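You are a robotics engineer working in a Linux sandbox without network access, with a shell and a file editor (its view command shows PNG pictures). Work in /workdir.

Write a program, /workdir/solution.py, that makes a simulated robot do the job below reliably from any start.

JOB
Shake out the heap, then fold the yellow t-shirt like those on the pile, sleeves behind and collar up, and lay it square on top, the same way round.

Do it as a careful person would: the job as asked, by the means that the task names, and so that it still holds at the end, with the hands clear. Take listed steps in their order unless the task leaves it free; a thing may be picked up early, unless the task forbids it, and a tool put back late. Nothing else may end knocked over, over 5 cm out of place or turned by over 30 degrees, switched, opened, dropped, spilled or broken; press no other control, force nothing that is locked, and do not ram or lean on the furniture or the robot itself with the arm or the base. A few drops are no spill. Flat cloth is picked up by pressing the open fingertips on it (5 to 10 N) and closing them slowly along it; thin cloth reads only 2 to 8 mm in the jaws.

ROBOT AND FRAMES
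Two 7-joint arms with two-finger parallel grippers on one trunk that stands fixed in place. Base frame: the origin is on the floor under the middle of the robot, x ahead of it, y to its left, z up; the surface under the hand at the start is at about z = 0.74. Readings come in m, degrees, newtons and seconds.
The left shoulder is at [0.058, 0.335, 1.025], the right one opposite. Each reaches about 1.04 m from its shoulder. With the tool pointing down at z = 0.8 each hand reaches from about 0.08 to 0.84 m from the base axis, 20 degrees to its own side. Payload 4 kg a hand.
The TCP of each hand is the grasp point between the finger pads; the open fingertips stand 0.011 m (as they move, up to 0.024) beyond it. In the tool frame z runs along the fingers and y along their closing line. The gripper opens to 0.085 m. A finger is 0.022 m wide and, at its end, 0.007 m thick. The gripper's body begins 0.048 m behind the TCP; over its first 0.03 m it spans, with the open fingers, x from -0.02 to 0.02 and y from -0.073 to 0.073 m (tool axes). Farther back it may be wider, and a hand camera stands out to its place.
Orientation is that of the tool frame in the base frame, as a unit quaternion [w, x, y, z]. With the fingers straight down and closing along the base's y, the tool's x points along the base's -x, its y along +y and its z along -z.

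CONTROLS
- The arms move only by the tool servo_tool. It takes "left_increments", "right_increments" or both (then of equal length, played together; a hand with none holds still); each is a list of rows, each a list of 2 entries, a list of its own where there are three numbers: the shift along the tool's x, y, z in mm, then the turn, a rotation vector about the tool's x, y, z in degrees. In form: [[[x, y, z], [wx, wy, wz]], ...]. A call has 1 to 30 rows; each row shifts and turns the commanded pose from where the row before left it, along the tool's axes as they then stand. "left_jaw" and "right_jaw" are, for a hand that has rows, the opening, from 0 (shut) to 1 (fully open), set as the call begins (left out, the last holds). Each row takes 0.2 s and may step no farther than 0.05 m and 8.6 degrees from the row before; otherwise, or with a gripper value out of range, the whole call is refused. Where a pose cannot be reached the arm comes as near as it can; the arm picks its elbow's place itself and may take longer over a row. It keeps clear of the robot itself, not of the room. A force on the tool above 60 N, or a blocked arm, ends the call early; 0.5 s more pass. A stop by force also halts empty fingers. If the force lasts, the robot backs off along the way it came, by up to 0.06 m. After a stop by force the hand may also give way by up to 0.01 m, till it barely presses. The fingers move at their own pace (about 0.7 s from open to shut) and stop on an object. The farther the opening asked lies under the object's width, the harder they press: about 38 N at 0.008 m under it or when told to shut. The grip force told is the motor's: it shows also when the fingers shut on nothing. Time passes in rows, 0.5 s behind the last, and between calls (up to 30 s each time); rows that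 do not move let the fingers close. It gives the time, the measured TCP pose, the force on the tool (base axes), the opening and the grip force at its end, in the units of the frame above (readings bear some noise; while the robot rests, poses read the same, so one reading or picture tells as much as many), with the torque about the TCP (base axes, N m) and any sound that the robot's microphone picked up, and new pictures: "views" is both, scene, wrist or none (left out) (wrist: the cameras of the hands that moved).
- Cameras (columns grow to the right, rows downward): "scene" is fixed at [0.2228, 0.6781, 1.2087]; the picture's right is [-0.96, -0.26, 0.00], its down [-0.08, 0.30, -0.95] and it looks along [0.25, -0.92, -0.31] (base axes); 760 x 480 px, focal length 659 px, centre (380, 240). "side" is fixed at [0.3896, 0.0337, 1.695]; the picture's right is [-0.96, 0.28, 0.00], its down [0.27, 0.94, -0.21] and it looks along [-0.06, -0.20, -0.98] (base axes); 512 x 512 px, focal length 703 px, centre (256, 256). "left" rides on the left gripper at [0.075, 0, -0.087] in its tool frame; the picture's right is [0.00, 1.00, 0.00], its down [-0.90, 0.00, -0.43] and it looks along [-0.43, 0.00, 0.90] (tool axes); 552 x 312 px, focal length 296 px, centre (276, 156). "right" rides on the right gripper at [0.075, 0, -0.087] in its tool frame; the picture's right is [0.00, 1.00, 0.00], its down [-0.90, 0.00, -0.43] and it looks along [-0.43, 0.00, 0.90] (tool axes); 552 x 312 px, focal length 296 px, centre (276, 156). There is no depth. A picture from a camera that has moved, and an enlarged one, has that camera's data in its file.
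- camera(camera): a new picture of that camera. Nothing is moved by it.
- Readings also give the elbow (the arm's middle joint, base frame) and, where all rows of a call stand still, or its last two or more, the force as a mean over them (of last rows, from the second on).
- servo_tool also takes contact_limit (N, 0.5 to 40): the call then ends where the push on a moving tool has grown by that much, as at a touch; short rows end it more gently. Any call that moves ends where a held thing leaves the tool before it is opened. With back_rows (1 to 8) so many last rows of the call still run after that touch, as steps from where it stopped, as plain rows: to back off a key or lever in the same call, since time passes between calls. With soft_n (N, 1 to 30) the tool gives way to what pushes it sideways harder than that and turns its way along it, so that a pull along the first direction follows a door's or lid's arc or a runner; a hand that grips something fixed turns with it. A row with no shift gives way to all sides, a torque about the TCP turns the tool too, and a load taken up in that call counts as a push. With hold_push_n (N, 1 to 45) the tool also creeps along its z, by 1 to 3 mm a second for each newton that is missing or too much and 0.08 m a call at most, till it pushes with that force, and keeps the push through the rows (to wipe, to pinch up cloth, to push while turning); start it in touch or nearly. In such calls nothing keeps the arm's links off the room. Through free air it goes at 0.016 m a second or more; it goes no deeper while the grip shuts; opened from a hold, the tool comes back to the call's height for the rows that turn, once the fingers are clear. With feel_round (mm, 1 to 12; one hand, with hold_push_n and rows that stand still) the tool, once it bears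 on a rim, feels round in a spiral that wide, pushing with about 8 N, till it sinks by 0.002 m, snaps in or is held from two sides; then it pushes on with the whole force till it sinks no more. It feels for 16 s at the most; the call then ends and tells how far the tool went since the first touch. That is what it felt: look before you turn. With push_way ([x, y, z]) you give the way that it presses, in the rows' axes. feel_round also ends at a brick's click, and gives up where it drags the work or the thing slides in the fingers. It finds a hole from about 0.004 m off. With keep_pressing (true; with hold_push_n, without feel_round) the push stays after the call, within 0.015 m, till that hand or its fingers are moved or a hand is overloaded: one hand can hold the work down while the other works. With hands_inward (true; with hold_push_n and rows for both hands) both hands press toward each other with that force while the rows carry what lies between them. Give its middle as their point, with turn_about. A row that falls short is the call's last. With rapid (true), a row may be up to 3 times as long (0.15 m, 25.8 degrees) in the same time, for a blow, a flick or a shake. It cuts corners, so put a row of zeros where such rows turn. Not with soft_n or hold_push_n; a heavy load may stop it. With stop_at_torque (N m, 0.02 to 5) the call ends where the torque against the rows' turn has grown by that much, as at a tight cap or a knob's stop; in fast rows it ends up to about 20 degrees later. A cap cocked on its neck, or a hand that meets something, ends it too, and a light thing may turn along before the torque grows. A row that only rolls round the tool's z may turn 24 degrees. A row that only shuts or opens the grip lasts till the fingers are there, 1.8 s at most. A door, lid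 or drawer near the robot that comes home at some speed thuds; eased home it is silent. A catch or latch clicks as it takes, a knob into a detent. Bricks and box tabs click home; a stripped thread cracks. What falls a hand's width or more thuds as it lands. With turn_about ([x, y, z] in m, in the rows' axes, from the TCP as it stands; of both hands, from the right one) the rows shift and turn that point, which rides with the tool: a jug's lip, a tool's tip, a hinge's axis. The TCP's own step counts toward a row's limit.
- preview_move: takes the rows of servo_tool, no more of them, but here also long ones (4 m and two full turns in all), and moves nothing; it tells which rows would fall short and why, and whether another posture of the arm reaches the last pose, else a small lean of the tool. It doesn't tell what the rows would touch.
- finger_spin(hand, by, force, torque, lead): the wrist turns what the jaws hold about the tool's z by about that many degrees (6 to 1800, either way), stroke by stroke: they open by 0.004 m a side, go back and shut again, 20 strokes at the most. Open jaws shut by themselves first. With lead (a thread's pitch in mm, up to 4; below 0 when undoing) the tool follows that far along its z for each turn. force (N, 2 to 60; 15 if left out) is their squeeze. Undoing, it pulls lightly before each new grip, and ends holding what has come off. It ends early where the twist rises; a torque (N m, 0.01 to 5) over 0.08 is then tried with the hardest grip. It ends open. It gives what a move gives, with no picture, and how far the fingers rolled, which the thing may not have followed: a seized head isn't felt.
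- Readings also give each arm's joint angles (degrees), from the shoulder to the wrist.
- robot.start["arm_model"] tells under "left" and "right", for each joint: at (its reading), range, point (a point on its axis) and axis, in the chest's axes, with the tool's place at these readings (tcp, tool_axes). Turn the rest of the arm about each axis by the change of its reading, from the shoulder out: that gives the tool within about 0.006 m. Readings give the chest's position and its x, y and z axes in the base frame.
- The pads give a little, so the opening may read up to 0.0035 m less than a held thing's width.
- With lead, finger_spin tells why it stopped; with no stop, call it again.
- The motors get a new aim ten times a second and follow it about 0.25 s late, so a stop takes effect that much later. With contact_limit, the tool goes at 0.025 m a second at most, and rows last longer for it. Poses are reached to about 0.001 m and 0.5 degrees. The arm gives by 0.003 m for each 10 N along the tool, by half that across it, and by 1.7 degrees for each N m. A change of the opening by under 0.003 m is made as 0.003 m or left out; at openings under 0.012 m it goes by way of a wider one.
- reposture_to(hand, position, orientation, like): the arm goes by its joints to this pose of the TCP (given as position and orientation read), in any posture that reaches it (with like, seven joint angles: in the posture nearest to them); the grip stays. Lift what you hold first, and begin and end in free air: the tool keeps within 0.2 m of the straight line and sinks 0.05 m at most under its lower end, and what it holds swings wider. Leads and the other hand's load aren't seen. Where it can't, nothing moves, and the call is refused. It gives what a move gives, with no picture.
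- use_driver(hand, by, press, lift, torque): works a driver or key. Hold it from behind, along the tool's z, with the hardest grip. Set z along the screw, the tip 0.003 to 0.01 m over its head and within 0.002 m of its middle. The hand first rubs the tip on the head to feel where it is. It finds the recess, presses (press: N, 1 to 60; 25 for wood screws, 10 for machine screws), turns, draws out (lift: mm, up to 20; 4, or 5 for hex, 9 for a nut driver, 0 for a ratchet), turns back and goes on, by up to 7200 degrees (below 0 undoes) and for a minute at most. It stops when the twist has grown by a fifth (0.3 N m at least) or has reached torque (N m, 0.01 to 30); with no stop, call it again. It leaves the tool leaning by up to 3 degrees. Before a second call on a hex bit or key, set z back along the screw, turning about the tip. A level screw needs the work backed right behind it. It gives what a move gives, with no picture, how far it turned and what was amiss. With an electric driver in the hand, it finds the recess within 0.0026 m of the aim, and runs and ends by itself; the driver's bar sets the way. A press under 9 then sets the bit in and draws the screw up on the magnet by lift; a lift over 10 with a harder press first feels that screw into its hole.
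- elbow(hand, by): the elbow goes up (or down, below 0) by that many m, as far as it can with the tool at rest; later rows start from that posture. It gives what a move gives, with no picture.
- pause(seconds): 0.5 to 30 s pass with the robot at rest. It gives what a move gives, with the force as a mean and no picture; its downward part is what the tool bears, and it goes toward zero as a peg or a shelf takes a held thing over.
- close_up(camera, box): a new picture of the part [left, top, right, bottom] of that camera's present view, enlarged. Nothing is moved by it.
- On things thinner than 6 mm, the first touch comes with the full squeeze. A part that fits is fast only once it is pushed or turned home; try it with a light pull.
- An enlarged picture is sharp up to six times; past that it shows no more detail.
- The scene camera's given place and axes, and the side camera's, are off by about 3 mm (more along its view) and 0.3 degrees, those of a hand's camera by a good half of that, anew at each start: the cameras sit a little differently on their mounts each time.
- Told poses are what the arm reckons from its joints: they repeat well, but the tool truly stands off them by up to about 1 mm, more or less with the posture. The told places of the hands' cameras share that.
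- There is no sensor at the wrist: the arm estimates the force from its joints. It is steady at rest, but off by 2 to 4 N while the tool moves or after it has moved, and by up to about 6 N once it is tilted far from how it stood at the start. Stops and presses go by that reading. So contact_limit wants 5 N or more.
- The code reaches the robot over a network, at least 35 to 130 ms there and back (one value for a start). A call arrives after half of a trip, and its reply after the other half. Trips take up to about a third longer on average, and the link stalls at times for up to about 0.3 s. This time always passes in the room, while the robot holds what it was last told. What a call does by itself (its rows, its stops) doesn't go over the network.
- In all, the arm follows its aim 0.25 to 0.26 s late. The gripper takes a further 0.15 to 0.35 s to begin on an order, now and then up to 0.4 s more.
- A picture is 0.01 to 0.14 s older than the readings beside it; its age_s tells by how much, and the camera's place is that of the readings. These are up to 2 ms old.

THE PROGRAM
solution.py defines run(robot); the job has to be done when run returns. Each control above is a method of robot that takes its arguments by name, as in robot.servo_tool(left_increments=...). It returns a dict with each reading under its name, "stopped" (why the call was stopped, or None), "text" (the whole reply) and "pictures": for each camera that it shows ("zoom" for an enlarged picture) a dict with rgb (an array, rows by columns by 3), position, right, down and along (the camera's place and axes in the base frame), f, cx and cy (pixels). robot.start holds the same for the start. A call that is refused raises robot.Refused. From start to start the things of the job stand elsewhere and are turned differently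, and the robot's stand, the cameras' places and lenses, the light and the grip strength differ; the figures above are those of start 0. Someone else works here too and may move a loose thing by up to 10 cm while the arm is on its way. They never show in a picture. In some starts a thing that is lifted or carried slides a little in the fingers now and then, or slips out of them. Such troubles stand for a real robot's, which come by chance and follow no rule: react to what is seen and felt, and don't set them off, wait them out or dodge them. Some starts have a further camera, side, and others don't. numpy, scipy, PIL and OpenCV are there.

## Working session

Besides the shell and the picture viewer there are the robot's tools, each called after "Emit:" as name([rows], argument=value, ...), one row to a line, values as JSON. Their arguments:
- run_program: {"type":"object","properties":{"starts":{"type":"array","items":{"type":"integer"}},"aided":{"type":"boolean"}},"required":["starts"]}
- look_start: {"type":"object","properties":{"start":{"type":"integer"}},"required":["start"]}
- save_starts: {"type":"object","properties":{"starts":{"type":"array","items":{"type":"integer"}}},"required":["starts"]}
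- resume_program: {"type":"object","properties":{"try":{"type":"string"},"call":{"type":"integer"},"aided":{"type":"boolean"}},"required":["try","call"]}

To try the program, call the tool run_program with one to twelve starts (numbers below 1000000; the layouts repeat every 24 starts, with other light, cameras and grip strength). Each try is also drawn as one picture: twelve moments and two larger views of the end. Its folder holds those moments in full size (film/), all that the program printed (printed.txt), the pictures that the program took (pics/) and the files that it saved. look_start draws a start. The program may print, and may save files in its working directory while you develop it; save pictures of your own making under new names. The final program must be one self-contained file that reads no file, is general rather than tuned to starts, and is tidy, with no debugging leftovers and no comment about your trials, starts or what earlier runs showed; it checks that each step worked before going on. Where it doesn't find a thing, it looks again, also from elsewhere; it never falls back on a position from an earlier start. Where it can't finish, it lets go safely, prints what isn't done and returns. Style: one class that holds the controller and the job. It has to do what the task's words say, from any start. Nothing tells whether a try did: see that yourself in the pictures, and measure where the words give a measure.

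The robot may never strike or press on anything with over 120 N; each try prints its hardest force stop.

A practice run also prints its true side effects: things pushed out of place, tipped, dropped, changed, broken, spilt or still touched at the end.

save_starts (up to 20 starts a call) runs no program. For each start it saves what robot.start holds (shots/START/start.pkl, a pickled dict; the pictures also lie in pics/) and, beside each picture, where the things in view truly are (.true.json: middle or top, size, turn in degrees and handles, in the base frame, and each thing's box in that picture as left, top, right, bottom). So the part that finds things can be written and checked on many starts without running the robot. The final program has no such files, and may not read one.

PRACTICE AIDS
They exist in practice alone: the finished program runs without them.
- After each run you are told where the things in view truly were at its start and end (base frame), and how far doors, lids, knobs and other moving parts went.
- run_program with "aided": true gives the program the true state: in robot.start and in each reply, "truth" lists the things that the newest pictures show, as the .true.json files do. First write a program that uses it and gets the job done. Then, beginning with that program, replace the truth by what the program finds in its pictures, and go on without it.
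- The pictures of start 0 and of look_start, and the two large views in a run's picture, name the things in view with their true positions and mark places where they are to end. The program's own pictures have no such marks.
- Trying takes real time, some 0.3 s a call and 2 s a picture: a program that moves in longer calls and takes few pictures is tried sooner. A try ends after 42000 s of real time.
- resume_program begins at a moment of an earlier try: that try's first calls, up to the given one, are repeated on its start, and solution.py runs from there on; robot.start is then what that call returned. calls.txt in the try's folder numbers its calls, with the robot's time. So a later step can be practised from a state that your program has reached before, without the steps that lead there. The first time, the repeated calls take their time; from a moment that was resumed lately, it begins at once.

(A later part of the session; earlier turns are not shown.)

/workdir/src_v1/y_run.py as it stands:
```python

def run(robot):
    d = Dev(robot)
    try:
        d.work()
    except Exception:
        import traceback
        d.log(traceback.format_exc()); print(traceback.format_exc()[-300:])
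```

```bash
cd /workdir && cat src/d_job.py
```

```text
    # ------------------------------------------------------------------ shaking out

    def choose_places(self):
        """Choose the sideways middle of the free room, and the handiest place in it to lay the shirt for folding."""
        pile = self.pile.corners()[:, 1]
        rooms = (pile.max() + 0.275, self.left_end - 0.26), (self.right_end + 0.26, pile.min() - 0.275)
        low, high = max(rooms, key=lambda room: room[1] - room[0])
        self.work_y = float(np.clip(0.0, low, high)) if low < high else (low + high) / 2

        hem, neck, half = -SHIRT_LENGTH / 2, SHIRT_LENGTH / 2, SHIRT_WIDTH / 2
        flank = [*np.linspace((hem, half), (0.03, half), 5), (0.03, 0.19), (neck - 0.07, 0.2), (neck, 0.06), (neck + 0.02, 0.05)]
        rim = np.array([(along, side * aside) for along, aside in flank for side in (1, -1)])
        both, sides = np.array([[1, 1], [1, -1]]), np.array([[hem + 0.018, half - 0.013], [neck - ARMHOLE, half + 0.015]])
        moves = [       # weight, price of being out of reach, points, their goals and the way the fingers close, in the shirt's axes
            (0.3, 100, both * (hem, half - 0.015), both * (hem, half - 0.015), (0, 1)),
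            *((1, 5, sides * side, sides * side * (1, 0.4), (0, 1)) for side in both),
            (1, 5, both * (neck - 0.02, 0.065), both * (hem + 0.02, 0.065), (1, 0)),
            (1, 5, both * (-0.02, 0.068), both * (-0.02, 0.068), (1, 0))]

        def cost(place):
            points = place.points(rim)
            gaps = np.r_[points.min(0) - (self.near + 0.02, self.right_end + 0.02), (self.far - 0.08, self.left_end - 0.02) - points.max(0),
                         self.pile.outside(points).min() - 0.055]
            efforts = [weight * min(effort(dict(zip(hands, place.points(grips)))) for hands in (HANDS, HANDS[::-1])) for weight, _, grips, *_ in moves]
            return 1000 * np.maximum(-gaps, 0).sum() + 15 * max(0.025 - gaps[-1], 0) + sum(efforts)

        def handicap(place):
            return sum(price for _, price, grips, goals, closing in moves
                       if not self.share_out(place.points(grips), place.point(*closing) - place.middle, place.points(goals)))

        places = [Rectangle(np.array([self.near + x, self.work_y + y]), direction(turn), SHIRT_LENGTH, SHIRT_WIDTH)
                  for x in np.arange(0.225, 0.29, 0.015) for y in np.arange(-0.1, 0.11, 0.02) for turn in range(135, 226, 5)]
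        least = np.inf
        for price, place in sorted(((cost(place), place) for place in places), key=lambda offer: offer[0])[:100]:
            if price < least and (price := price + handicap(place)) < least:
                least, self.flat_place = price, place

    @staticmethod
    def pair(middle, turn, span):
        """Two points for the hands, their line turned so far from lying crosswise."""
        return {hand: middle + SIDE[hand] * span / 2 * direction(90 + turn) for hand in HANDS}

    def swing(self, points, middle, turn, heights):
        """A course that carries two points to another middle and turn without changing their span."""
        start, first, span = (points[LEFT] + points[RIGHT]) / 2, bearing(points), distance(*points.values())
        return [(self.pair(start + (middle - start) * share, first + (turn - first) * share, span), np.interp(share, (0, 1), heights))
                for share in np.linspace(0, 1, 2 + int(abs(turn - first) / 25))]

    def spread(self, view, corners, closing, goals, start, hang):
        """Lift the shirt by two corners, draw it taut, shake it and trail it out from start until the corners lie at their goals.

        Returns whether the arms could take it on.
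        """
        plan = self.share_out(corners, closing, goals)
        if not plan:
            return False
        points = self.pinch(plan[0], closing, plan[1], SPREAD_BITE, MAP[view["shirt"]].mean(0))
        turn, end = bearing(plan[1]), np.mean(goals, axis=0)
        way, shaking, high = unit(end - start), np.array([min(self.near + 0.28, 0.6), self.work_y]), hang + 0.13
        self.lead(self.swing(points, shaking, turn, (0.17, high)), 0.07)
        span = self.stretch(max(distance(*goals), distance(*corners)))
        self.lead([(self.pair(shaking, turn, span), high)])
        self.shake()
        self.lead([(self.pair(start, turn, span), hang + 0.03), (self.pair(end - 0.09 * way, turn, span), 0.07)], 0.06)
        self.lead([(self.pair(end - 0.03 * way, turn, span), 0.025), (self.pair(end, turn, span), 0.01)], 0.03)
        self.let_go()
        return True

    @staticmethod
    def shows_front(view):
        return area(view["blue"]) > 0.0025

    def has_room(self, place):
        """Whether the shirt fits on the table beside the pile in a place."""
        rim = place._replace(width=place.width + 0.06).corners()
        rim = np.concatenate(np.linspace(rim, np.roll(rim, 1, axis=0), 8))
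        return self.pile.outside(rim).min() > 0.04 and self.right_end < rim[:, 1].min() and rim[:, 1].max() < self.left_end

    def spread_by_hem(self, view, shirt):
        """Take the hem's corners and lay the shirt on its front: in the place for folding, or crosswise if that is too far a turn.

        Returns the place, or None.
        """
        near_hem = view["shirt"] & (shirt.local(MAP)[0] < 0.05 - shirt.length / 2)
        corners = [tip(near_hem, unit(side * across(shirt.up) - shirt.up), 0.006) + shirt.up * 0.008 - side * across(shirt.up) * 0.012
                   for side in ((-1, 1) if self.shows_front(view) else (1, -1))]
        crosswise = [self.flat_place._replace(middle=np.array([self.near + 0.24, self.work_y + y]), up=direction(turn))
                     for turn in (-100, 100, -85, 85) for y in np.sign(turn) * np.arange(0, 0.25, 0.06)]
        for place in [self.flat_place, *filter(self.has_room, crosswise)]:
            goals = [place.point(-place.length / 2, side * (place.width - 0.035) / 2) for side in (1, -1)]
            if self.spread(view, corners, corners[0] - corners[1], goals, place.point(place.length / 2 + 0.04, 0), place.length - 0.01):
                return place
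        return None

    def free_corners(self, view):
        """The corners of the outline that the fingers can get at, each as (point to pinch, outward direction, sharpness)."""
        return [(point - 0.017 * way, way, sharpness) for point, way, sharpness in self.find_corners(view["shirt"])
                if self.pile.outside(point) > 0.035 and self.near + 0.005 < point[0] < self.far - 0.06]

    def spread_by_corners(self, view, shirt, held):
        """Take the sleeves, or else the two corners that lie farthest apart, but not those held last. Returns where they are laid, or None."""
        pairs = sorted(itertools.combinations(self.free_corners(view), 2),
                       key=lambda pair: -distance(pair[0][0] + 0.017 * pair[0][1], pair[1][0] + 0.017 * pair[1][1]) - pair[0][2] - pair[1][2])
        pairs = [(first[0], second[0]) for first, second in pairs[:6]]
        if shirt:
            upper = view["shirt"] & (shirt.local(MAP)[0] > 0)
            pairs.insert(0, [tip(upper, unit(side * across(shirt.up) + 0.3 * shirt.up), 0.03) for side in (1, -1)])
        goals = list(self.pair(np.array([self.near + 0.065, self.work_y]), 0, SLEEVE_SPAN + 0.02).values())
        start = np.array([min(self.far - 0.08, 0.86), self.work_y])
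        for pair in pairs:
            first, second = sorted(pair, key=lambda point: -point[1])
            if distance(first, second) < 0.12 or held and all(min(distance(point, other) for other in held) < 0.06 for point in pair):
                continue
            if any(self.spread(view, corners, across(first - second), goals, start, 0.3) for corners in ((first, second), (second, first))):
                return goals
        return None

    def toss_by_corner(self, view):
        middle = MAP[view["shirt"]].mean(0)
        corners = sorted(self.free_corners(view), key=lambda corner: -distance(corner[0], middle))[:3] or [(middle, direction(0), 0)]
        self.toss(*corners[self.chance.integers(len(corners))][:2], middle)

    def toss(self, point, way, middle, floor=0.0):
        """Pinch the shirt with one hand along a plane vector, lift it, shake it and trail it out across the free room."""
        side = -1.0 if point[1] > middle[1] else 1.0
        start, end = (np.array([self.near + 0.22, self.work_y + side * y]) for y in (-0.2, 0.22))
        plan = self.share_out([point], way, [end])
        if not plan:
            raise Setback("the shirt is out of reach")
        (hand, point), = self.pinch(plan[0], way, plan[1], SPREAD_BITE, middle, floor + 0.004 + 0.25 * floor).items()
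        self.lead([({hand: point}, 0.2 + 3 * floor), ({hand: (start + end) / 2}, 0.56)], 0.07)
        self.shake()
        self.lead([({hand: start}, 0.5), ({hand: end - [0, 0.04 * side]}, 0.08)], 0.06)
        self.lead([({hand: end}, 0.012)])
        self.let_go()

    def lies_ready(self, view, shirt):
        """Whether the shirt lies on its front in the place for folding, with body, shoulders and collar spread out to their full size."""
        if self.shows_front(view) or shirt.up @ self.flat_place.up < 0.95 or distance(shirt.middle, self.flat_place.middle) > 0.06:
            return False
        along, aside = shirt.local(outline(view["shirt"]))
        below_top = shirt.length / 2 - along
        flanks, shoulders = aside[(along > 0.025 - shirt.length / 2) & (below_top > 0.2)], aside[abs(below_top - 0.06) < 0.004]
        tips_along, tips_aside = shirt.local(self.find_collar(view, shirt))
        return (abs(shirt.length - SHIRT_LENGTH) < 0.022 and abs(abs(flanks) - shirt.width / 2).max() < 0.02
                and min(shoulders.max(), -shoulders.min()) > 0.115 and tips_along.min() > shirt.length / 2 - 0.015
                and abs(tips_aside.mean()) < 0.025 and abs(np.ptp(tips_aside) - COLLAR_WIDTH) < 0.025)

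    def shake_out(self):
        """Shake the shirt and spread it until it lies ready for folding. Returns its view and its rectangle, from mid-hem to mid-collar."""
        held, repeats = None, 0
        while True:
            view = self.look()
            shirt = self.find_hem(view)
            if shirt and self.lies_ready(view, shirt):
                hem = shirt.point(-shirt.length / 2, 0)
                up = unit(self.find_collar(view, shirt).mean(0) - hem)
                return view, shirt._replace(middle=hem + up * shirt.length / 2, up=up)
            if not self.spreads_left:
                raise GiveUp("the shirt could not be shaken out flat")
            self.spreads_left -= 1
            try:
                place = shirt and repeats < 2 and self.spread_by_hem(view, shirt)
                if place:
                    held, repeats = None, repeats + (place is self.flat_place)
                    continue
                held, repeats = self.spread_by_corners(view, shirt, held), 0
                if not held:
                    self.toss_by_corner(view)
            except Setback as setback:
                print("Shaking out anew:", setback)
                self.put_down()

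    # ------------------------------------------------------------------ folding

    def turn_over(self, choices, crease, way, bite, height=0.004, landing=0.012):
        """Pinch the cloth and lay it over a crease, given by its middle and the way across it.

        Of the choices, each a list of one or two points, the first that the arms can take on is pinched. Returns its number of points.
        """
        def goal(point):
            beyond = (crease - point) @ way
            return point + way * max(2 * beyond - bite / 2, beyond + bite / 2)

        plan = next(filter(None, (self.share_out(points, way, [goal(point) for point in points]) for points in choices)), None)
        if not plan:
            raise Setback("the fold is out of reach")
        starts = self.pinch(plan[0], way, plan[1], bite, np.mean(list(plan[1].values()), axis=0) + 0.1 * way, height)
        middle = np.mean(list(starts.values()), axis=0)
        ends = {hand: goal(point) + 0.002 * unit(point - middle) for hand, point in starts.items()}
        radius = {hand: distance(starts[hand], ends[hand]) / 2 for hand in starts}
        self.lead([({hand: starts[hand] + (ends[hand] - starts[hand]) * (1 - np.cos(angle)) / 2 for hand in starts},
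                    {hand: height + (landing - height) * angle / np.pi + 0.95 * radius[hand] * np.sin(angle) for hand in starts})
                   for angle in np.linspace(0, np.pi, 7 + int(max(radius.values()) / 0.025))[1:]])
        self.let_go(STROKE * way)
        return len(starts)

    def fold_side(self, view, shirt, side):
        """Fold one side onto the back by the hem's corner and the sleeve, then whatever still sticks out beyond the pile's width."""
        half = self.pile.width / 2
        marks = [0.018 - shirt.length / 2, shirt.length / 2 - ARMHOLE]
        crease = np.c_[marks, side * (half - np.array([HEM_TUCK, ARMHOLE_TUCK]))]
        marks = marks[::ORDER]
        for turn in range(5):
            along, aside = shirt.local(MAP[view["shirt"]])
            if marks:
                points = [shirt.point(at, side * min((side * aside[abs(along - at) < 0.008]).max() - SIDE_BITE / 2, shirt.width / 2 + SLEEVE_GRIP))
                          for at in marks]
            elif (side * aside).max() > half + 0.012:
                points = [tip(view["shirt"], side * across(shirt.up), 0.006) - side * across(shirt.up) * (SIDE_BITE / 2 - 0.002)]
            else:
                return view, shirt
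            if turn == 4:
                break
            low, high = shirt.points(crease)
            try:
                marks = marks[self.turn_over([points, points[:1]], low, -side * across(unit(high - low)), SIDE_BITE):]
            except Setback as setback:
                print("Looking at the side anew:", setback)
                self.let_go()
            before, view = view, self.look()
            shirt = self.follow(shirt, before["shirt"], view["shirt"], lambda along, aside: side * aside < 0.06)
        raise Setback("a side does not stay folded")

    def fold_in_half(self, view, shirt):
        """Lay the shoulders over onto the hem, so that the front with the collar comes on top."""
        strip = fit_rectangle(view["shirt"], shirt.up)
        if abs(strip.width - self.pile.width) > 0.03 or abs(strip.length - shirt.length) > 0.03:
            raise Setback("the sides are not folded to the pile's width")
        along, aside = strip.local(MAP[view["shirt"]])
        out = strip.width / 2 - 0.022
        left, middle, right = (strip.point(along[abs(aside - at) < 0.008].max() - HALF_BITE / 2 - 0.002, at) for at in (out, 0, -out))
        self.turn_over([[left, right], [middle]], strip.point(strip.length * (0.5 - UPPER_SHARE), 0), -strip.up, HALF_BITE, 0.008, 0.02)
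        return -strip.up

    # ------------------------------------------------------------------ stacking

    def find_packet(self, up):
        """The folded shirt on the table, measured from its crease; up is roughly the way to its collar."""
        view = self.look()
        packet = fit_rectangle(view["shirt"], up)
        if (area(view["blue"]) < 0.002 or packet.up @ up < 0.95 or abs(packet.length - self.pile.length) > 0.04
                or abs(packet.width - self.pile.width) > 0.035 or packet.outside(outline(view["shirt"])).max() > 0.03):
            raise Setback("the shirt is not folded like those on the pile")
        along, aside = packet.local(outline(view["shirt"]))
        edge = (abs(aside) < packet.width / 2 - 0.015) & (along < 0)
        slant, offset = np.polyfit(aside[edge], along[edge], 1)
        band = aside[abs(along - offset - 0.028) < 0.012]
        up, side = unit(packet.up - slant * across(packet.up)), (band.max() + band.min()) / 2
        length = np.clip(packet.length, self.pile.length - 0.005, self.pile.length + 0.03)
        return Rectangle(packet.point(offset + slant * side, side) + up * length / 2, up, length, np.ptp(band))

    def carry(self, packet):
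        """Lift the folded shirt by the two ends of its crease and lay it on the pile, collar first."""
        end, level = (CREASE_BITE - packet.length) / 2, self.pile_top - TABLE_Z
        grips = np.array([(end, side * (packet.width / 2 - 0.018)) for side in (1, -1)])
        plan = self.share_out(packet.points(grips), packet.up, self.pile.points(grips))
        if not plan:
            raise Setback("the pile is out of reach")
        points = self.pinch(plan[0], packet.up, plan[1], CREASE_BITE, packet.middle, 0.008)

        def over_pile(beyond):
            return {hand: self.pile.point(*packet.local(point + beyond * packet.up)) for hand, point in points.items()}

        high, start = packet.length + level + 0.035, over_pile(packet.length + DRAG)
        self.lead([(points, high)])
        self.lead(self.swing(points, np.mean(list(start.values()), axis=0), bearing(start), (high, high)))
        self.lead([(start, level + packet.length), (over_pile(0.035), level + 0.05), (over_pile(0), level + 0.018)], 0.025)
        self.let_go(opening=0.024)

    def lies_square(self):
        """Whether the shirt on top of the pile shows its print like the one below, with nothing hanging over."""
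        picture = self.picture_over(self.pile.middle)
        try:
            sun, up, waves = self.find_print(picture, self.pile_top + 0.025)
        except Setback:
            return False
        pile_sun, pile_up, pile_waves = self.pile_print
        cloth = blobs(morph(self.classify(picture, self.pile_top + 0.01)["yellow"], cv2.MORPH_OPEN, 0.002), 0)[0]
        return (abs((sun - pile_sun) @ self.pile.up) < 0.025 and abs((sun - pile_sun) @ across(self.pile.up)) < 0.018
                and up @ pile_up > np.cos(np.radians(12)) and waves > 0.7 * pile_waves and self.pile.outside(MAP[cloth]).max() < 0.02)

    def stack(self, up, last_attempt):
        """Lay the folded shirt on the pile; if it does not lie neatly there, take it off again."""
        self.look_at_pile()
        self.carry(self.find_packet(up))
        if self.lies_square():
            return
        if last_attempt:
            raise GiveUp("the shirt lies on the pile, but not neatly")
        self.toss(self.pile.point(0.02, 0), self.pile.up, self.pile.point(-0.05, 0), self.pile_top - TABLE_Z)
        raise Setback("the shirt did not lie neatly on the pile")

    # ------------------------------------------------------------------ the job

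    def work(self, attempts=3):
        for attempt in range(1, attempts + 1):
            try:
                self.survey()
                view, shirt = self.shake_out()
                for side in (1, -1):
                    view, shirt = self.fold_side(view, shirt, side)
                self.stack(self.fold_in_half(view, shirt), attempt == attempts)
                return
            except (Setback, ValueError, self.robot.Refused) as setback:
                print("Beginning anew:", setback)
                self.put_down()
        raise GiveUp("the shirt is not folded and not on the pile")
```

```bash
cd /workdir && cat src/z_dev.py src/y_final.py src/y_gen.py src/y_run.py src/x_exp.py gen.py mk.sh mm.py strip.py; ls runs | tail -30; ls runs/014_start22 runs/014_start22/film; nproc; free -g
```

```text
import time, builtins
class Dev(Folder):
    V = {}
    def __init__(self, robot):
        self.t0 = time.time(); self.k = 0; self.truths = {}; self.view = None
        self.logf = open("log.txt", "w")
        self.reading = robot.start
        outer = self
        globals()["print"] = lambda *a: outer.log("PRINT", *a)
        class Spy:
            start = robot.start; Refused = robot.Refused; n = 0
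            def __getattr__(s, name):
                def call(**kw):
                    r = getattr(robot, name)(**kw); s.n += 1
                    for t in r.get("truth") or []: outer.truths[t["name"]] = t
                    odd = {k: str(v)[:60] for k, v in r.items() if not k.startswith(("left_", "right_", "chest", "left joints", "right joints", "stopped in")) and k not in ("text", "clock", "pictures", "truth", "stops so far") and v is not None and "times" not in k}
                    if "clock" in r:
                        f = lambda v, n=3: " ".join(f"{x:.{n}f}" for x in v)
                        outer.log(f"#{s.n} {name} rows={len(kw.get('left_increments') or kw.get('right_increments') or [])}", {k: v for k, v in kw.items() if "incr" not in k and "jaw" not in k and k not in ("position", "orientation", "like")}, *[f"| {h[0]} {f(r[h+'_position'],4)} E {f(r[h+'_elbow'],2) if h+'_elbow' in r else ''} F {f(r[h+'_contact_force'],1)} w {r[h+'_width']*1000:.1f}" for h in HANDS if h + "_increments" in kw], ("ODD " + str(odd)) if odd else "", clock=r["clock"])
                    return r
                return call
        super().__init__(Spy())
    def log(self, *a, clock=None):
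        builtins.print(f"[{time.time()-self.t0:5.0f} {clock or self.reading.get('clock', 0):5.1f}]", *a, file=self.logf, flush=True)
    def note(self, *a):
        self.log("NOTE", *[f"R({x.middle.round(3)} {heading(x.up):.1f} L{x.length:.3f} W{x.width:.3f})" if isinstance(x, Rectangle) else np.round(x, 3) if isinstance(x, (np.ndarray, float)) else x for x in a])
    def choose_places(self):
        super().choose_places()
        if "flat_turn" in self.V: self.flat_place = self.flat_place._replace(up=direction(self.V["flat_turn"]))
        self.note(self.near, self.far, self.right_end, self.left_end, self.pile, self.pile_top, self.work_y, self.flat_place)
    def look_at_pile(self):
        super().look_at_pile(); self.note("pile", self.pile, "call", self.robot.n)
    def look(self):
        self.view = super().look(); self.show("look"); return self.view
    def find_hem(self, view):
        shirt = super().find_hem(view); self.note("hem", shirt)
        if self.V.pop("toss_first", 0):
            self.toss_by_corner(view); view.update(self.look()); return self.find_hem(view)
        return shirt
    def shake_out(self):
        r = super().shake_out(); self.note("flat", r[1], "call", self.robot.n); return r
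    def fold_side(self, *a):
        r = super().fold_side(*a); self.note("side", r[1], "strip", fit_rectangle(r[0]["shirt"], r[1].up), "call", self.robot.n); return r
    def find_packet(self, up):
        try: p = super().find_packet(up)
        finally: self.note("packet fit", fit_rectangle(self.view["shirt"], up), area(self.view["blue"]))
        self.note("packet", p); return p
    def stretch(self, *a):
        s = super().stretch(*a); self.note("span", s); return s
    def share_out(self, points, closing, goals):
        import sys
        if len(points) == 2 and sys._getframe(1).f_code.co_name in self.V.get("one_hand", ()): return None
        return super().share_out(points, closing, goals)
    def plan_grips(self, points, closing, goals):
        try: return super().plan_grips(points, closing, goals)
        except Setback as e:
            if self.flat_place: self.log("NOPLAN", e, {h[0]: (points[h].round(2).tolist(), goals[h].round(2).tolist()) for h in points})
            raise
    def pinch(self, points, closing, *a, **k):
        st = {h: self.level_stance(h, p, closing) for h, p in points.items()}
        self.log("PINCH", {h[0]: (points[h].round(3).tolist(), round(float(l - heading(closing))), round(float(np.linalg.norm(t)))) for h, (l, t) in st.items()})
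        self.show("look", points.values(), again=True)
        r = super().pinch(points, closing, *a, **k)
        self.note("held", [self.reading[h + "_width"] for h in r], "RETRY" * any(distance(r[h], points[h]) > 1e-4 for h in r))
        return r
    def show(self, name, points=(), again=False):
        self.k += not again; view = self.view
        img = cv2.resize(view["image"][..., ::-1], None, fx=2, fy=2, interpolation=cv2.INTER_CUBIC)
        px = lambda p: tuple((cell_of(p[:2])[::-1] * 2 + 0.5).round().astype(int).tolist())
        cs, _ = cv2.findContours(view["shirt"].astype(np.uint8), cv2.RETR_LIST, cv2.CHAIN_APPROX_NONE)
        cv2.drawContours(img, [c * 2 for c in cs], -1, (255, 0, 255), 1)
        for p in points: cv2.circle(img, px(p), 6, (0, 0, 255), 2)
        t = self.truths.get("yellow t-shirt")
        if t:
            for p, s in zip(t["own_corners"] + [t["neck"]], "HhSsN"): cv2.putText(img, s, px(np.array(p) + [-0.006, 0.006, 0]), 0, 0.6, (255, 255, 0), 2)
            if not again: self.log("TRUTH", self.k, {k: v for k, v in t.items() if k not in ("name", "corners")})
        c = (cell_of(MAP[view["shirt"]].min(0) / 2 + MAP[view["shirt"]].max(0) / 2)[::-1] * 2).tolist()
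        if not again: np.savez_compressed(f"s{self.k:02d}.npz", shirt=view["shirt"], blue=view["blue"], light=(view.get("light", view["shirt"]) * morph(view["shirt"], cv2.MORPH_DILATE, 0.01)).astype(np.float16))
        cv2.imwrite(f"s{self.k:02d}.png", cv2.getRectSubPix(img, (540, 540), tuple(c)))
    def lies_square(self):
        ok = super().lies_square()
        picture = self.reading["pictures"][LEFT if self.pile.middle[1] > 0.1 else RIGHT]
        try:
            sun, up, waves = self.find_print(picture, self.pile_top + 0.025)
            cloth = blobs(morph(self.classify(picture, self.pile_top + 0.01)["yellow"], cv2.MORPH_OPEN, 0.002), 0)[0]
            self.note("square", ok, "sun", np.array(self.pile.local(sun)) - self.pile.local(self.pile_print[0]), "turn", heading(up) - heading(self.pile_print[1]), "waves", waves / self.pile_print[2], "over", self.pile.outside(MAP[cloth]).max())
        except Setback: self.note("square: no print")
        self.log("TRUTH end", self.truths.get("yellow t-shirt"))
        pic = self.enlarge(LEFT if self.pile.middle[1] > 0.1 else RIGHT, picture, self.pile._replace(length=0.26, width=0.26).corners(), self.pile_top)
        a, b = np.meshgrid(np.arange(.15, -.15, -.3 / 540), np.arange(.15, -.15, -.3 / 540), indexing="ij")
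        o = np.dstack([self.pile.point(a[..., None], b[..., None]), np.full(a.shape, self.pile_top + 0.015)]) - pic["position"]; d = o @ pic["along"]
        im = cv2.remap(pic["rgb"][..., ::-1].copy(), (pic["cx"] + pic["f"] * (o @ pic["right"]) / d - .5).astype("f"), (pic["cy"] + pic["f"] * (o @ pic["down"]) / d - .5).astype("f"), cv2.INTER_CUBIC)
        np.savez_compressed(f's{self.k+1:02d}_end.npz', im=im); cv2.rectangle(im, (108, 90), (432, 450), (0, 255, 0), 1)
        self.k += 1; cv2.imwrite(f"s{self.k:02d}_end.png", im)
        if self.V.pop("reject_once", 0): return False
        return ok

def dev_run(robot, V):
    d = Dev(robot); d.V = dict(V); d.note("variant", V)
    globals().update({k: v for k, v in V.items() if k.isupper()})
    try:
        d.work(V.get("attempts", 3))
    except Exception:
        import traceback
        d.log(traceback.format_exc()); builtins.print(traceback.format_exc()[-80:])


def run(robot):
    folder = Folder(robot)
    try:
        folder.work()
    except (GiveUp, robot.Refused) as reason:
        with contextlib.suppress(robot.Refused):
            folder.put_down()
        print("Not done:", reason)

STARTS = {0: [0.4889, 0.2373, 1.0249], 1: [0.4973, 0.2191, 1.0215], 5: [0.3754, -0.0297, 1.0504], 7: [0.4222, 0.1831, 1.0679], 9: [0.4432, 0.1231, 1.0616], 10: [0.4803, 0.2543, 1.0241], 11: [0.5076, 0.1954, 1.0254], 14: [0.4929, 0.4977, 1.0205], 15: [0.4976, 0.2187, 1.009], 17: [0.4943, 0.2258, 1.0542], 19: [0.4663, 0.2802, 1.0897], 22: [0.4878, 0.2402, 1.0397]}
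VARIANTS = {0: {'attempts': 1, 'SLEEVE_GRIP': 0.045}, 1: {'attempts': 1, 'STROKE': 0.025}, 5: {'attempts': 1}, 7: {'attempts': 1, 'ARMHOLE_TUCK': 0.004}, 9: {'attempts': 2, 'STROKE': 0.025, 'reject_once': 1}, 10: {'attempts': 1, 'STROKE': 0.025, 'ARMHOLE_TUCK': 0.004}, 11: {'attempts': 1}, 14: {'attempts': 1, 'STROKE': 0.025}, 15: {'attempts': 1, 'ARMHOLE_TUCK': 0.004}, 17: {'attempts': 2, 'reject_once': 1}, 19: {'attempts': 1, 'STROKE': 0.025, 'ARMHOLE_TUCK': 0.004}, 22: {'attempts': 1, 'STROKE': 0.025}}

def run(robot):
    dev_run(robot, VARIANTS[min(STARTS, key=lambda s: distance(STARTS[s], robot.start["left_position"]))])

def run(robot):
    dev_run(robot, {})

STARTS = @STARTS@
VARIANTS = @VARIANTS@

def run(robot):
    d = Dev(robot)
    key = min(STARTS, key=lambda s: distance(STARTS[s], robot.start["left_position"]))
    d.V = VARIANTS[key]; d.note("start", key, d.V)
    try:
        d.work()
    except Exception:
        import traceback
        d.log(traceback.format_exc()); print(traceback.format_exc()[-80:])
import pickle
def gen(VS):
    st={s:pickle.load(open(f'shots/{s}/start.pkl','rb'))['left_position'] for s in VS}
    open('src/y_gen.py','w').write(f'''
STARTS = {st}
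VARIANTS = {VS}

def run(robot):
    dev_run(robot, VARIANTS[min(STARTS, key=lambda s: distance(STARTS[s], robot.start["left_position"]))])
''')
cd /workdir; cat src/a_head.py src/b_motion.py src/c_vision.py src/d_job.py src/z_dev.py ${1:-src/y_run.py} > solution.py; python3 -m py_compile solution.py; date
"""montage of dev pictures: mm.py PX pattern cols run...   (cols 0: one row a run)"""
import sys, glob, cv2, numpy as np, re
px=int(sys.argv[1]); pat=re.compile(sys.argv[2]); cols=int(sys.argv[3]); rows=[]; ims=[]
def crop(f):
    o=cv2.resize(cv2.imread(f),(px,px),interpolation=cv2.INTER_AREA)
    o=np.clip(o*min(2.0,200/np.percentile(o[...,2],97)),0,255).astype(np.uint8)
    cv2.putText(o,f.split('start')[1].replace('/',' ')[:-4],(2,12),0,0.42,(255,255,255),1); return o
for r in sys.argv[4:]:
    row=[crop(f) for f in sorted(glob.glob(f'runs/{r}/s[0-9]*.png')) if pat.search(f.split('/')[-1])]
    if cols<=0: rows.append(row)
    else: ims+=row
if cols>0: rows=[ims[i:i+cols] for i in range(0,len(ims),cols)]
n=max(map(len,rows)); cv2.imwrite('v/m.png',np.vstack([np.hstack(r+[np.zeros((px,px,3),np.uint8)]*(n-len(r))) for r in rows]))
"""upright crops of dev pictures: strip.py cols run:k:heading ..."""
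import sys,cv2,numpy as np
cols=int(sys.argv[1]); ims=[]
for a in sys.argv[2:]:
    r,k,h=a.split(':'); i=cv2.imread(f'runs/{r}/s{int(k):02d}.png')
    m=np.log(i[...,1]+2.)-np.log(i[...,0]+2.)>.6; ys,xs=np.nonzero(m); c=(float(xs.mean()),float(ys.mean()))
    M=cv2.getRotationMatrix2D(c,-float(h),1.3); M[:,2]+=np.array([190,280])-c
    o=cv2.warpAffine(i,M,(380,560),flags=cv2.INTER_CUBIC); o=np.clip(o*min(2.0,215/np.percentile(o[...,2],97)),0,255).astype(np.uint8)
    cv2.putText(o,a,(2,12),0,.45,(255,255,255),1); ims.append(o)
ims+=[ims[0]*0]*(-len(ims)%cols)
cv2.imwrite('v/m.png',np.vstack([np.hstack(ims[i:i+cols]) for i in range(0,len(ims),cols)]))
012_start2
012_start21
012_start3
012_start4
012_start6
012_start8
013_start0
013_start1
013_start10
013_start11
013_start14
013_start15
013_start17
013_start19
013_start22
013_start5
013_start7
013_start9
014_start0
014_start1
014_start10
014_start11
014_start14
014_start15
014_start17
014_start19
014_start22
014_start5
014_start7
014_start9
runs/014_start22:
calls.txt
film
film.png
log.txt
pics
printed.txt
s01.npz
s01.png
s02.npz
s02.png
s03.npz
s03.png
s04.npz
s04.png
s05.npz
s05.png
s06.npz
s06.png
s07_end.npz
s07_end.png
solution.py

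runs/014_start22/film:
00_0s.png
01_17s.png
02_35s.png
03_54s.png
04_68s.png
05_86s.png
06_99s.png
07_122s.png
08_136s.png
09_157s.png
10_189s.png
11_204s.png
2
               total        used        free      shared  buff/cache   available
Mem:               3           0           3           0           0           3
Swap:              0           0           0
```

View /workdir/start0/pics/000_scene.png

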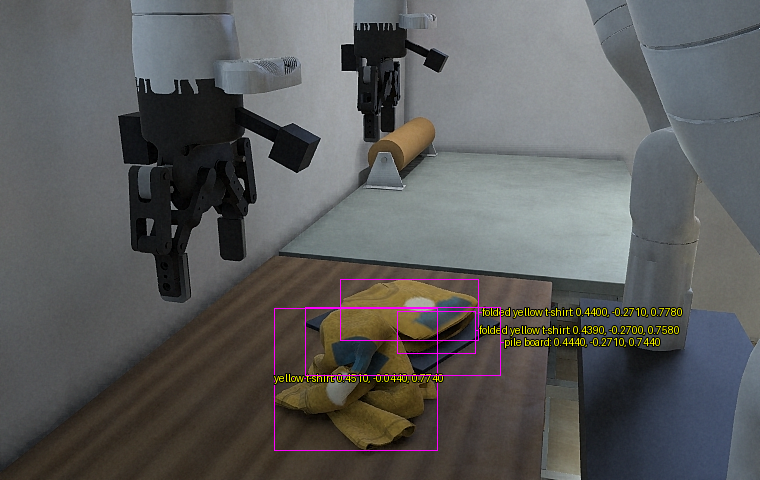

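```bash
cd /workdir && python3 mm.py 230 '_end' 7 $(cd runs; ls -d 012_* 013_* 014_*) && cp v/m.png v/ends.png; cat runs/014_start22/log.txt | cut -c1-260 | tail -62
```

```text
[ 3044 123.9] #49 servo_tool rows=1 {'views': 'wrist'} | l 0.3800 0.1147 1.3384 E 0.07 0.34 1.44 F -2.3 0.4 1.3 w 85.1 
[ 3046 123.9] TRUTH 4 {'centre': [0.543, 0.138, 0.746], 'top_z': 0.767, 'own_corners': [[0.64, 0.351, 0.742], [0.72, 0.216, 0.762], [0.505, 0.021, 0.76], [0.424, 0.196, 0.741]], 'lies_open': 0.7, 'neck': [0.414, 0.016, 0.742]}
[ 3046 123.9] NOTE side R([0.566 0.121] -145.2 L0.388 W0.290) strip R([0.545 0.156] -148.0 L0.392 W0.224) call 50
[ 3046 123.9] PINCH {'l': ([0.635, 0.331], 0, 0), 'r': ([0.392, 0.19], 0, 0)}
[ 3054 126.8] #51 servo_tool rows=7 {'rapid': True} | l 0.6347 0.3308 0.8638 E 0.37 0.43 1.29 F -1.2 0.2 1.5 w 25.9 | r 0.3916 0.1890 0.8620 E 0.28 -0.08 1.28 F 3.1 -1.2 -1.3 w 26.5 
[ 3084 128.2] #52 servo_tool rows=4 {} | l 0.6344 0.3303 0.7659 E 0.40 0.44 1.25 F -2.6 0.0 4.5 w 25.9 | r 0.3923 0.1894 0.7667 E 0.29 -0.06 1.24 F -1.0 -0.3 8.2 w 26.5 
[ 3156 129.4] #53 servo_tool rows=3 {'hold_push_n': 7.0} | l 0.6344 0.3304 0.7658 E 0.40 0.44 1.25 F -3.0 -0.2 6.2 w 25.9 | r 0.3921 0.1893 0.7667 E 0.29 -0.06 1.24 F 0.0 0.3 6.5 w 26.5 
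[ 3285 131.6] #54 servo_tool rows=2 {'hold_push_n': 7.0} | l 0.6351 0.3297 0.7664 E 0.40 0.44 1.25 F -0.7 -0.7 6.3 w 2.0 | r 0.3937 0.1891 0.7675 E 0.29 -0.06 1.25 F 2.2 -0.7 6.5 w 3.6 
[ 3285 131.6] NOTE held [0.002, 0.0036] 
[ 3405 133.9] #55 servo_tool rows=8 {} | l 0.6927 0.2436 0.7731 E 0.44 0.37 1.21 F -2.1 -0.7 1.5 w 2.0 | r 0.4577 0.0810 0.7722 E 0.33 -0.13 1.28 F 0.0 1.6 4.7 w 3.6 
[ 3508 136.3] #56 servo_tool rows=2 {} | l 0.6925 0.2436 0.7724 E 0.44 0.37 1.21 F -2.0 -0.4 1.0 w 18.0 | r 0.4577 0.0812 0.7739 E 0.33 -0.13 1.28 F 0.6 0.0 -0.5 w 17.6 
[ 3574 138.9] #57 servo_tool rows=6 {} | l 0.7059 0.2222 0.8626 E 0.42 0.34 1.24 F 0.6 0.5 0.8 w 18.0 | r 0.4710 0.0601 0.8602 E 0.31 -0.17 1.32 F 0.6 -0.6 -1.1 w 17.6 
[ 3584 142.0] #58 servo_tool rows=6 {'rapid': True} | l 0.3763 0.1149 1.3379 E 0.07 0.34 1.45 F -0.4 0.9 1.3 w 84.8 | r 0.3628 -0.3842 1.0809 E 0.06 -0.34 1.45 F -1.0 0.1 -0.3 w 85.1 
[ 3588 142.8] #59 servo_tool rows=1 {'views': 'wrist'} | l 0.3765 0.1149 1.3379 E 0.07 0.34 1.45 F -0.3 1.0 1.3 w 84.8 
[ 3590 142.8] TRUTH 5 {'centre': [0.562, 0.109, 0.748], 'top_z': 0.772, 'own_corners': [[0.713, 0.237, 0.753], [0.725, 0.205, 0.763], [0.517, 0.011, 0.76], [0.48, 0.093, 0.754]], 'lies_open': 0.47, 'neck': [0.427, 0.001, 0.742]}
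[ 3590 142.8] NOTE side R([0.571 0.115] -142.0 L0.388 W0.290) strip R([0.57  0.117] -139.3 L0.396 W0.143) call 60
[ 3590 142.8] PINCH {'r': ([0.468, -0.037], 0, 0), 'l': ([0.405, 0.04], 0, 0)}
[ 3602 146.8] #61 servo_tool rows=6 {'rapid': True} | l 0.4009 0.0453 0.8680 E 0.29 0.34 1.37 F -2.1 -0.4 0.1 w 30.4 | r 0.4721 -0.0430 0.8670 E 0.28 -0.16 1.34 F -2.0 -0.6 -2.1 w 30.4 
[ 3628 148.3] #62 servo_tool rows=4 {} | l 0.4003 0.0451 0.7690 E 0.33 0.26 1.34 F -0.7 -0.2 2.9 w 30.4 | r 0.4721 -0.0436 0.7686 E 0.32 -0.14 1.30 F -0.7 -1.5 3.7 w 30.4 
[ 3665 149.6] #63 servo_tool rows=3 {'hold_push_n': 7.0} | l 0.4003 0.0449 0.7686 E 0.33 0.26 1.34 F -0.9 0.3 5.6 w 30.4 | r 0.4724 -0.0431 0.7681 E 0.32 -0.14 1.30 F -0.9 -0.1 6.0 w 30.4 
[ 3717 151.2] #64 servo_tool rows=2 {'hold_push_n': 7.0} | l 0.4015 0.0456 0.7686 E 0.33 0.26 1.34 F -0.1 0.4 6.9 w 0.0 | r 0.4735 -0.0421 0.7688 E 0.32 -0.14 1.30 F 2.0 1.0 7.4 w 1.6 
[ 3789 153.0] #65 servo_tool rows=6 {} | l 0.4100 0.0511 0.7702 E 0.33 0.27 1.34 F -0.4 -0.3 0.8 w 30.1 
[ 3837 154.2] #66 servo_tool rows=3 {'hold_push_n': 7.0} | l 0.4102 0.0506 0.7690 E 0.33 0.27 1.34 F -1.1 0.9 4.8 w 30.1 
[ 3983 157.2] #67 servo_tool rows=2 {'hold_push_n': 7.0} | l 0.4110 0.0501 0.7694 E 0.33 0.27 1.34 F 0.0 1.3 6.7 w 4.0 
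[ 3983 157.2] NOTE held [0.0016, 0.004] RETRY
[ 4188 162.8] #68 servo_tool rows=24 {} | l 0.6505 0.2612 0.7795 E 0.38 0.49 1.24 F -1.1 1.1 1.0 w 4.0 | r 0.7251 0.1773 0.7744 E 0.40 -0.10 1.13 F -0.6 -0.6 1.1 w 1.6 
[ 4254 164.2] #69 servo_tool rows=2 {} | l 0.6504 0.2612 0.7800 E 0.38 0.49 1.24 F -1.0 1.2 0.8 w 18.0 | r 0.7255 0.1778 0.7759 E 0.40 -0.11 1.13 F 0.4 1.7 0.8 w 17.6 
[ 4345 166.8] #70 servo_tool rows=6 {} | l 0.6699 0.2771 0.8693 E 0.36 0.50 1.27 F -0.5 0.5 -0.3 w 18.0 | r 0.7426 0.1940 0.8620 E 0.39 -0.11 1.17 F -0.9 0.7 -0.8 w 17.6 
[ 4367 170.1] #71 servo_tool rows=6 {'rapid': True} | l 0.3611 0.3287 1.0816 E 0.06 0.40 1.44 F -0.6 -0.2 0.4 w 85.1 | r 0.6165 -0.2900 1.1665 E 0.19 -0.28 1.42 F 0.7 -0.9 1.4 w 84.8 
[ 4372 171.6] #72 servo_tool rows=1 {'views': 'wrist'} | r 0.6155 -0.2908 1.1680 E 0.19 -0.28 1.42 F -0.6 -0.5 0.9 w 84.8 
[ 4372 171.6] NOTE pile R([ 0.664 -0.293] -3.4 L0.183 W0.169) call 72
[ 4381 174.8] #73 servo_tool rows=4 {'rapid': True} | l 0.3798 0.1137 1.3375 E 0.04 0.31 1.44 F -1.5 0.5 1.2 w 85.1 | r 0.3602 -0.3838 1.0815 E 0.06 -0.34 1.45 F 1.3 -0.9 -0.9 w 84.8 
[ 4385 176.3] #74 servo_tool rows=1 {'views': 'wrist'} | l 0.3789 0.1133 1.3377 E 0.04 0.31 1.44 F -1.3 0.8 0.8 w 85.1 
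[ 4388 176.3] TRUTH 6 {'centre': [0.647, 0.179, 0.756], 'top_z': 0.784, 'own_corners': [[0.698, 0.227, 0.749], [0.712, 0.192, 0.75], [0.683, 0.151, 0.753], [0.678, 0.232, 0.749]], 'lies_open': 0.25, 'neck': [0.709, 0.242, 0.743]}
[ 4388 176.3] NOTE packet fit R([0.657 0.189] 42.4 L0.201 W0.147) 0.005
[ 4388 176.3] NOTE packet R([0.657 0.189] 41.8 L0.201 W0.148)
[ 4388 176.3] PINCH {'l': ([0.555, 0.173], 0, 0), 'r': ([0.63, 0.089], 0, 3)}
[ 4397 180.7] #76 servo_tool rows=10 {'rapid': True} | l 0.5504 0.1764 0.8683 E 0.26 0.13 1.34 F -1.4 0.3 -0.5 w 28.1 | r 0.6287 0.0864 0.8653 E 0.38 -0.11 1.19 F -0.9 1.2 -0.9 w 28.1 
[ 4421 182.1] #77 servo_tool rows=4 {} | l 0.5501 0.1763 0.7715 E 0.31 0.12 1.29 F -1.5 0.4 5.6 w 28.1 | r 0.6300 0.0871 0.7706 E 0.39 -0.10 1.14 F -0.7 -0.5 8.3 w 28.4 
[ 4470 183.3] #78 servo_tool rows=3 {'hold_push_n': 7.0} | l 0.5508 0.1761 0.7708 E 0.31 0.12 1.30 F -2.6 1.4 7.1 w 28.4 | r 0.6300 0.0870 0.7708 E 0.39 -0.10 1.14 F -0.6 -0.3 6.7 w 28.4 
[ 4621 185.6] #79 servo_tool rows=2 {'hold_push_n': 7.0} | l 0.5523 0.1769 0.7713 E 0.31 0.12 1.29 F 0.6 1.3 6.8 w 6.8 | r 0.6305 0.0863 0.7721 E 0.39 -0.10 1.14 F -1.2 0.5 6.6 w 3.6 
[ 4621 185.6] NOTE held [0.0068, 0.0036] 
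[ 4841 188.6] #80 servo_tool rows=8 {} | l 0.5522 0.1781 1.0522 E 0.19 0.17 1.39 F -0.4 -0.3 0.1 w 6.5 | r 0.6291 0.0818 1.0511 E 0.34 -0.15 1.29 F 0.9 0.9 -0.4 w 2.9 
[ 5064 192.4] #81 servo_tool rows=15 {} | l 0.7848 -0.2301 1.0401 E 0.34 0.08 1.21 F -0.1 -0.8 -0.5 w 5.9 | r 0.7820 -0.3628 1.0530 E 0.39 -0.35 1.28 F -0.6 -0.1 -2.0 w 2.9 
[ 5292 195.8] #82 servo_tool rows=14 {} | l 0.5792 -0.2248 0.8327 E 0.31 0.02 1.16 F 0.3 -0.9 0.9 w 5.6 | r 0.5718 -0.3510 0.8364 E 0.35 -0.31 1.33 F 1.6 1.4 -1.5 w 2.9 
[ 5367 197.4] #83 servo_tool rows=2 {} | l 0.5792 -0.2249 0.8332 E 0.31 0.02 1.15 F -0.4 0.7 0.1 w 23.6 | r 0.5717 -0.3509 0.8351 E 0.35 -0.31 1.33 F 2.0 1.1 -1.0 w 23.9 
[ 5397 198.8] #84 servo_tool rows=3 {} | l 0.5786 -0.2234 0.9226 E 0.30 0.03 1.20 F -0.4 0.6 -0.4 w 23.6 | r 0.5720 -0.3505 0.9257 E 0.31 -0.31 1.36 F 0.3 1.1 -1.1 w 23.9 
[ 5410 202.1] #85 servo_tool rows=9 {'rapid': True} | l 0.3604 0.3323 1.0798 E 0.05 0.31 1.45 F 0.5 0.9 1.1 w 85.1 | r 0.6136 -0.2926 1.1678 E 0.19 -0.30 1.42 F -0.8 -0.6 -0.4 w 85.1 
[ 5413 202.9] #86 servo_tool rows=1 {'views': 'wrist'} | r 0.6136 -0.2924 1.1679 E 0.19 -0.30 1.42 F -1.5 -0.2 -0.4 w 85.1 
[ 5414 202.9] NOTE square False sun [0.002 0.007] turn -1.789 waves 1.063 over 0.035
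[ 5414 202.9] TRUTH end {'name': 'yellow t-shirt', 'centre': [0.659, -0.3, 0.802], 'corners': [[0.567, -0.355, 0.813], [0.72, -0.422, 0.803], [0.741, -0.202, 0.808], [0.567, -0.215, 0.799]], 'top_z': 0.823, 'own_corners': [[0.736, -0.268, 0.798], [0.72, -0.358
[ 5418 202.9] Traceback (most recent call last):
  File "solution.py", line 1169, in dev_run
    d.work(V.get("attempts", 3))
    ~~~~~~^^^^^^^^^^^^^^^^^^^^^^
  File "solution.py", line 1061, in work
    self.stack(self.fold_in_half(view, shirt), attempt == attempts)
    ~~~~~~~~~~^^^^^^^^^^^^^^^^^^^^^^^^^^^^^^^^^^^^^^^^^^^^^^^^^^^^^
  File "solution.py", line 1048, in stack
    raise GiveUp("the shirt lies on the pile, but not neatly")
<run_path>.GiveUp: the shirt lies on the pile, but not neatly
```

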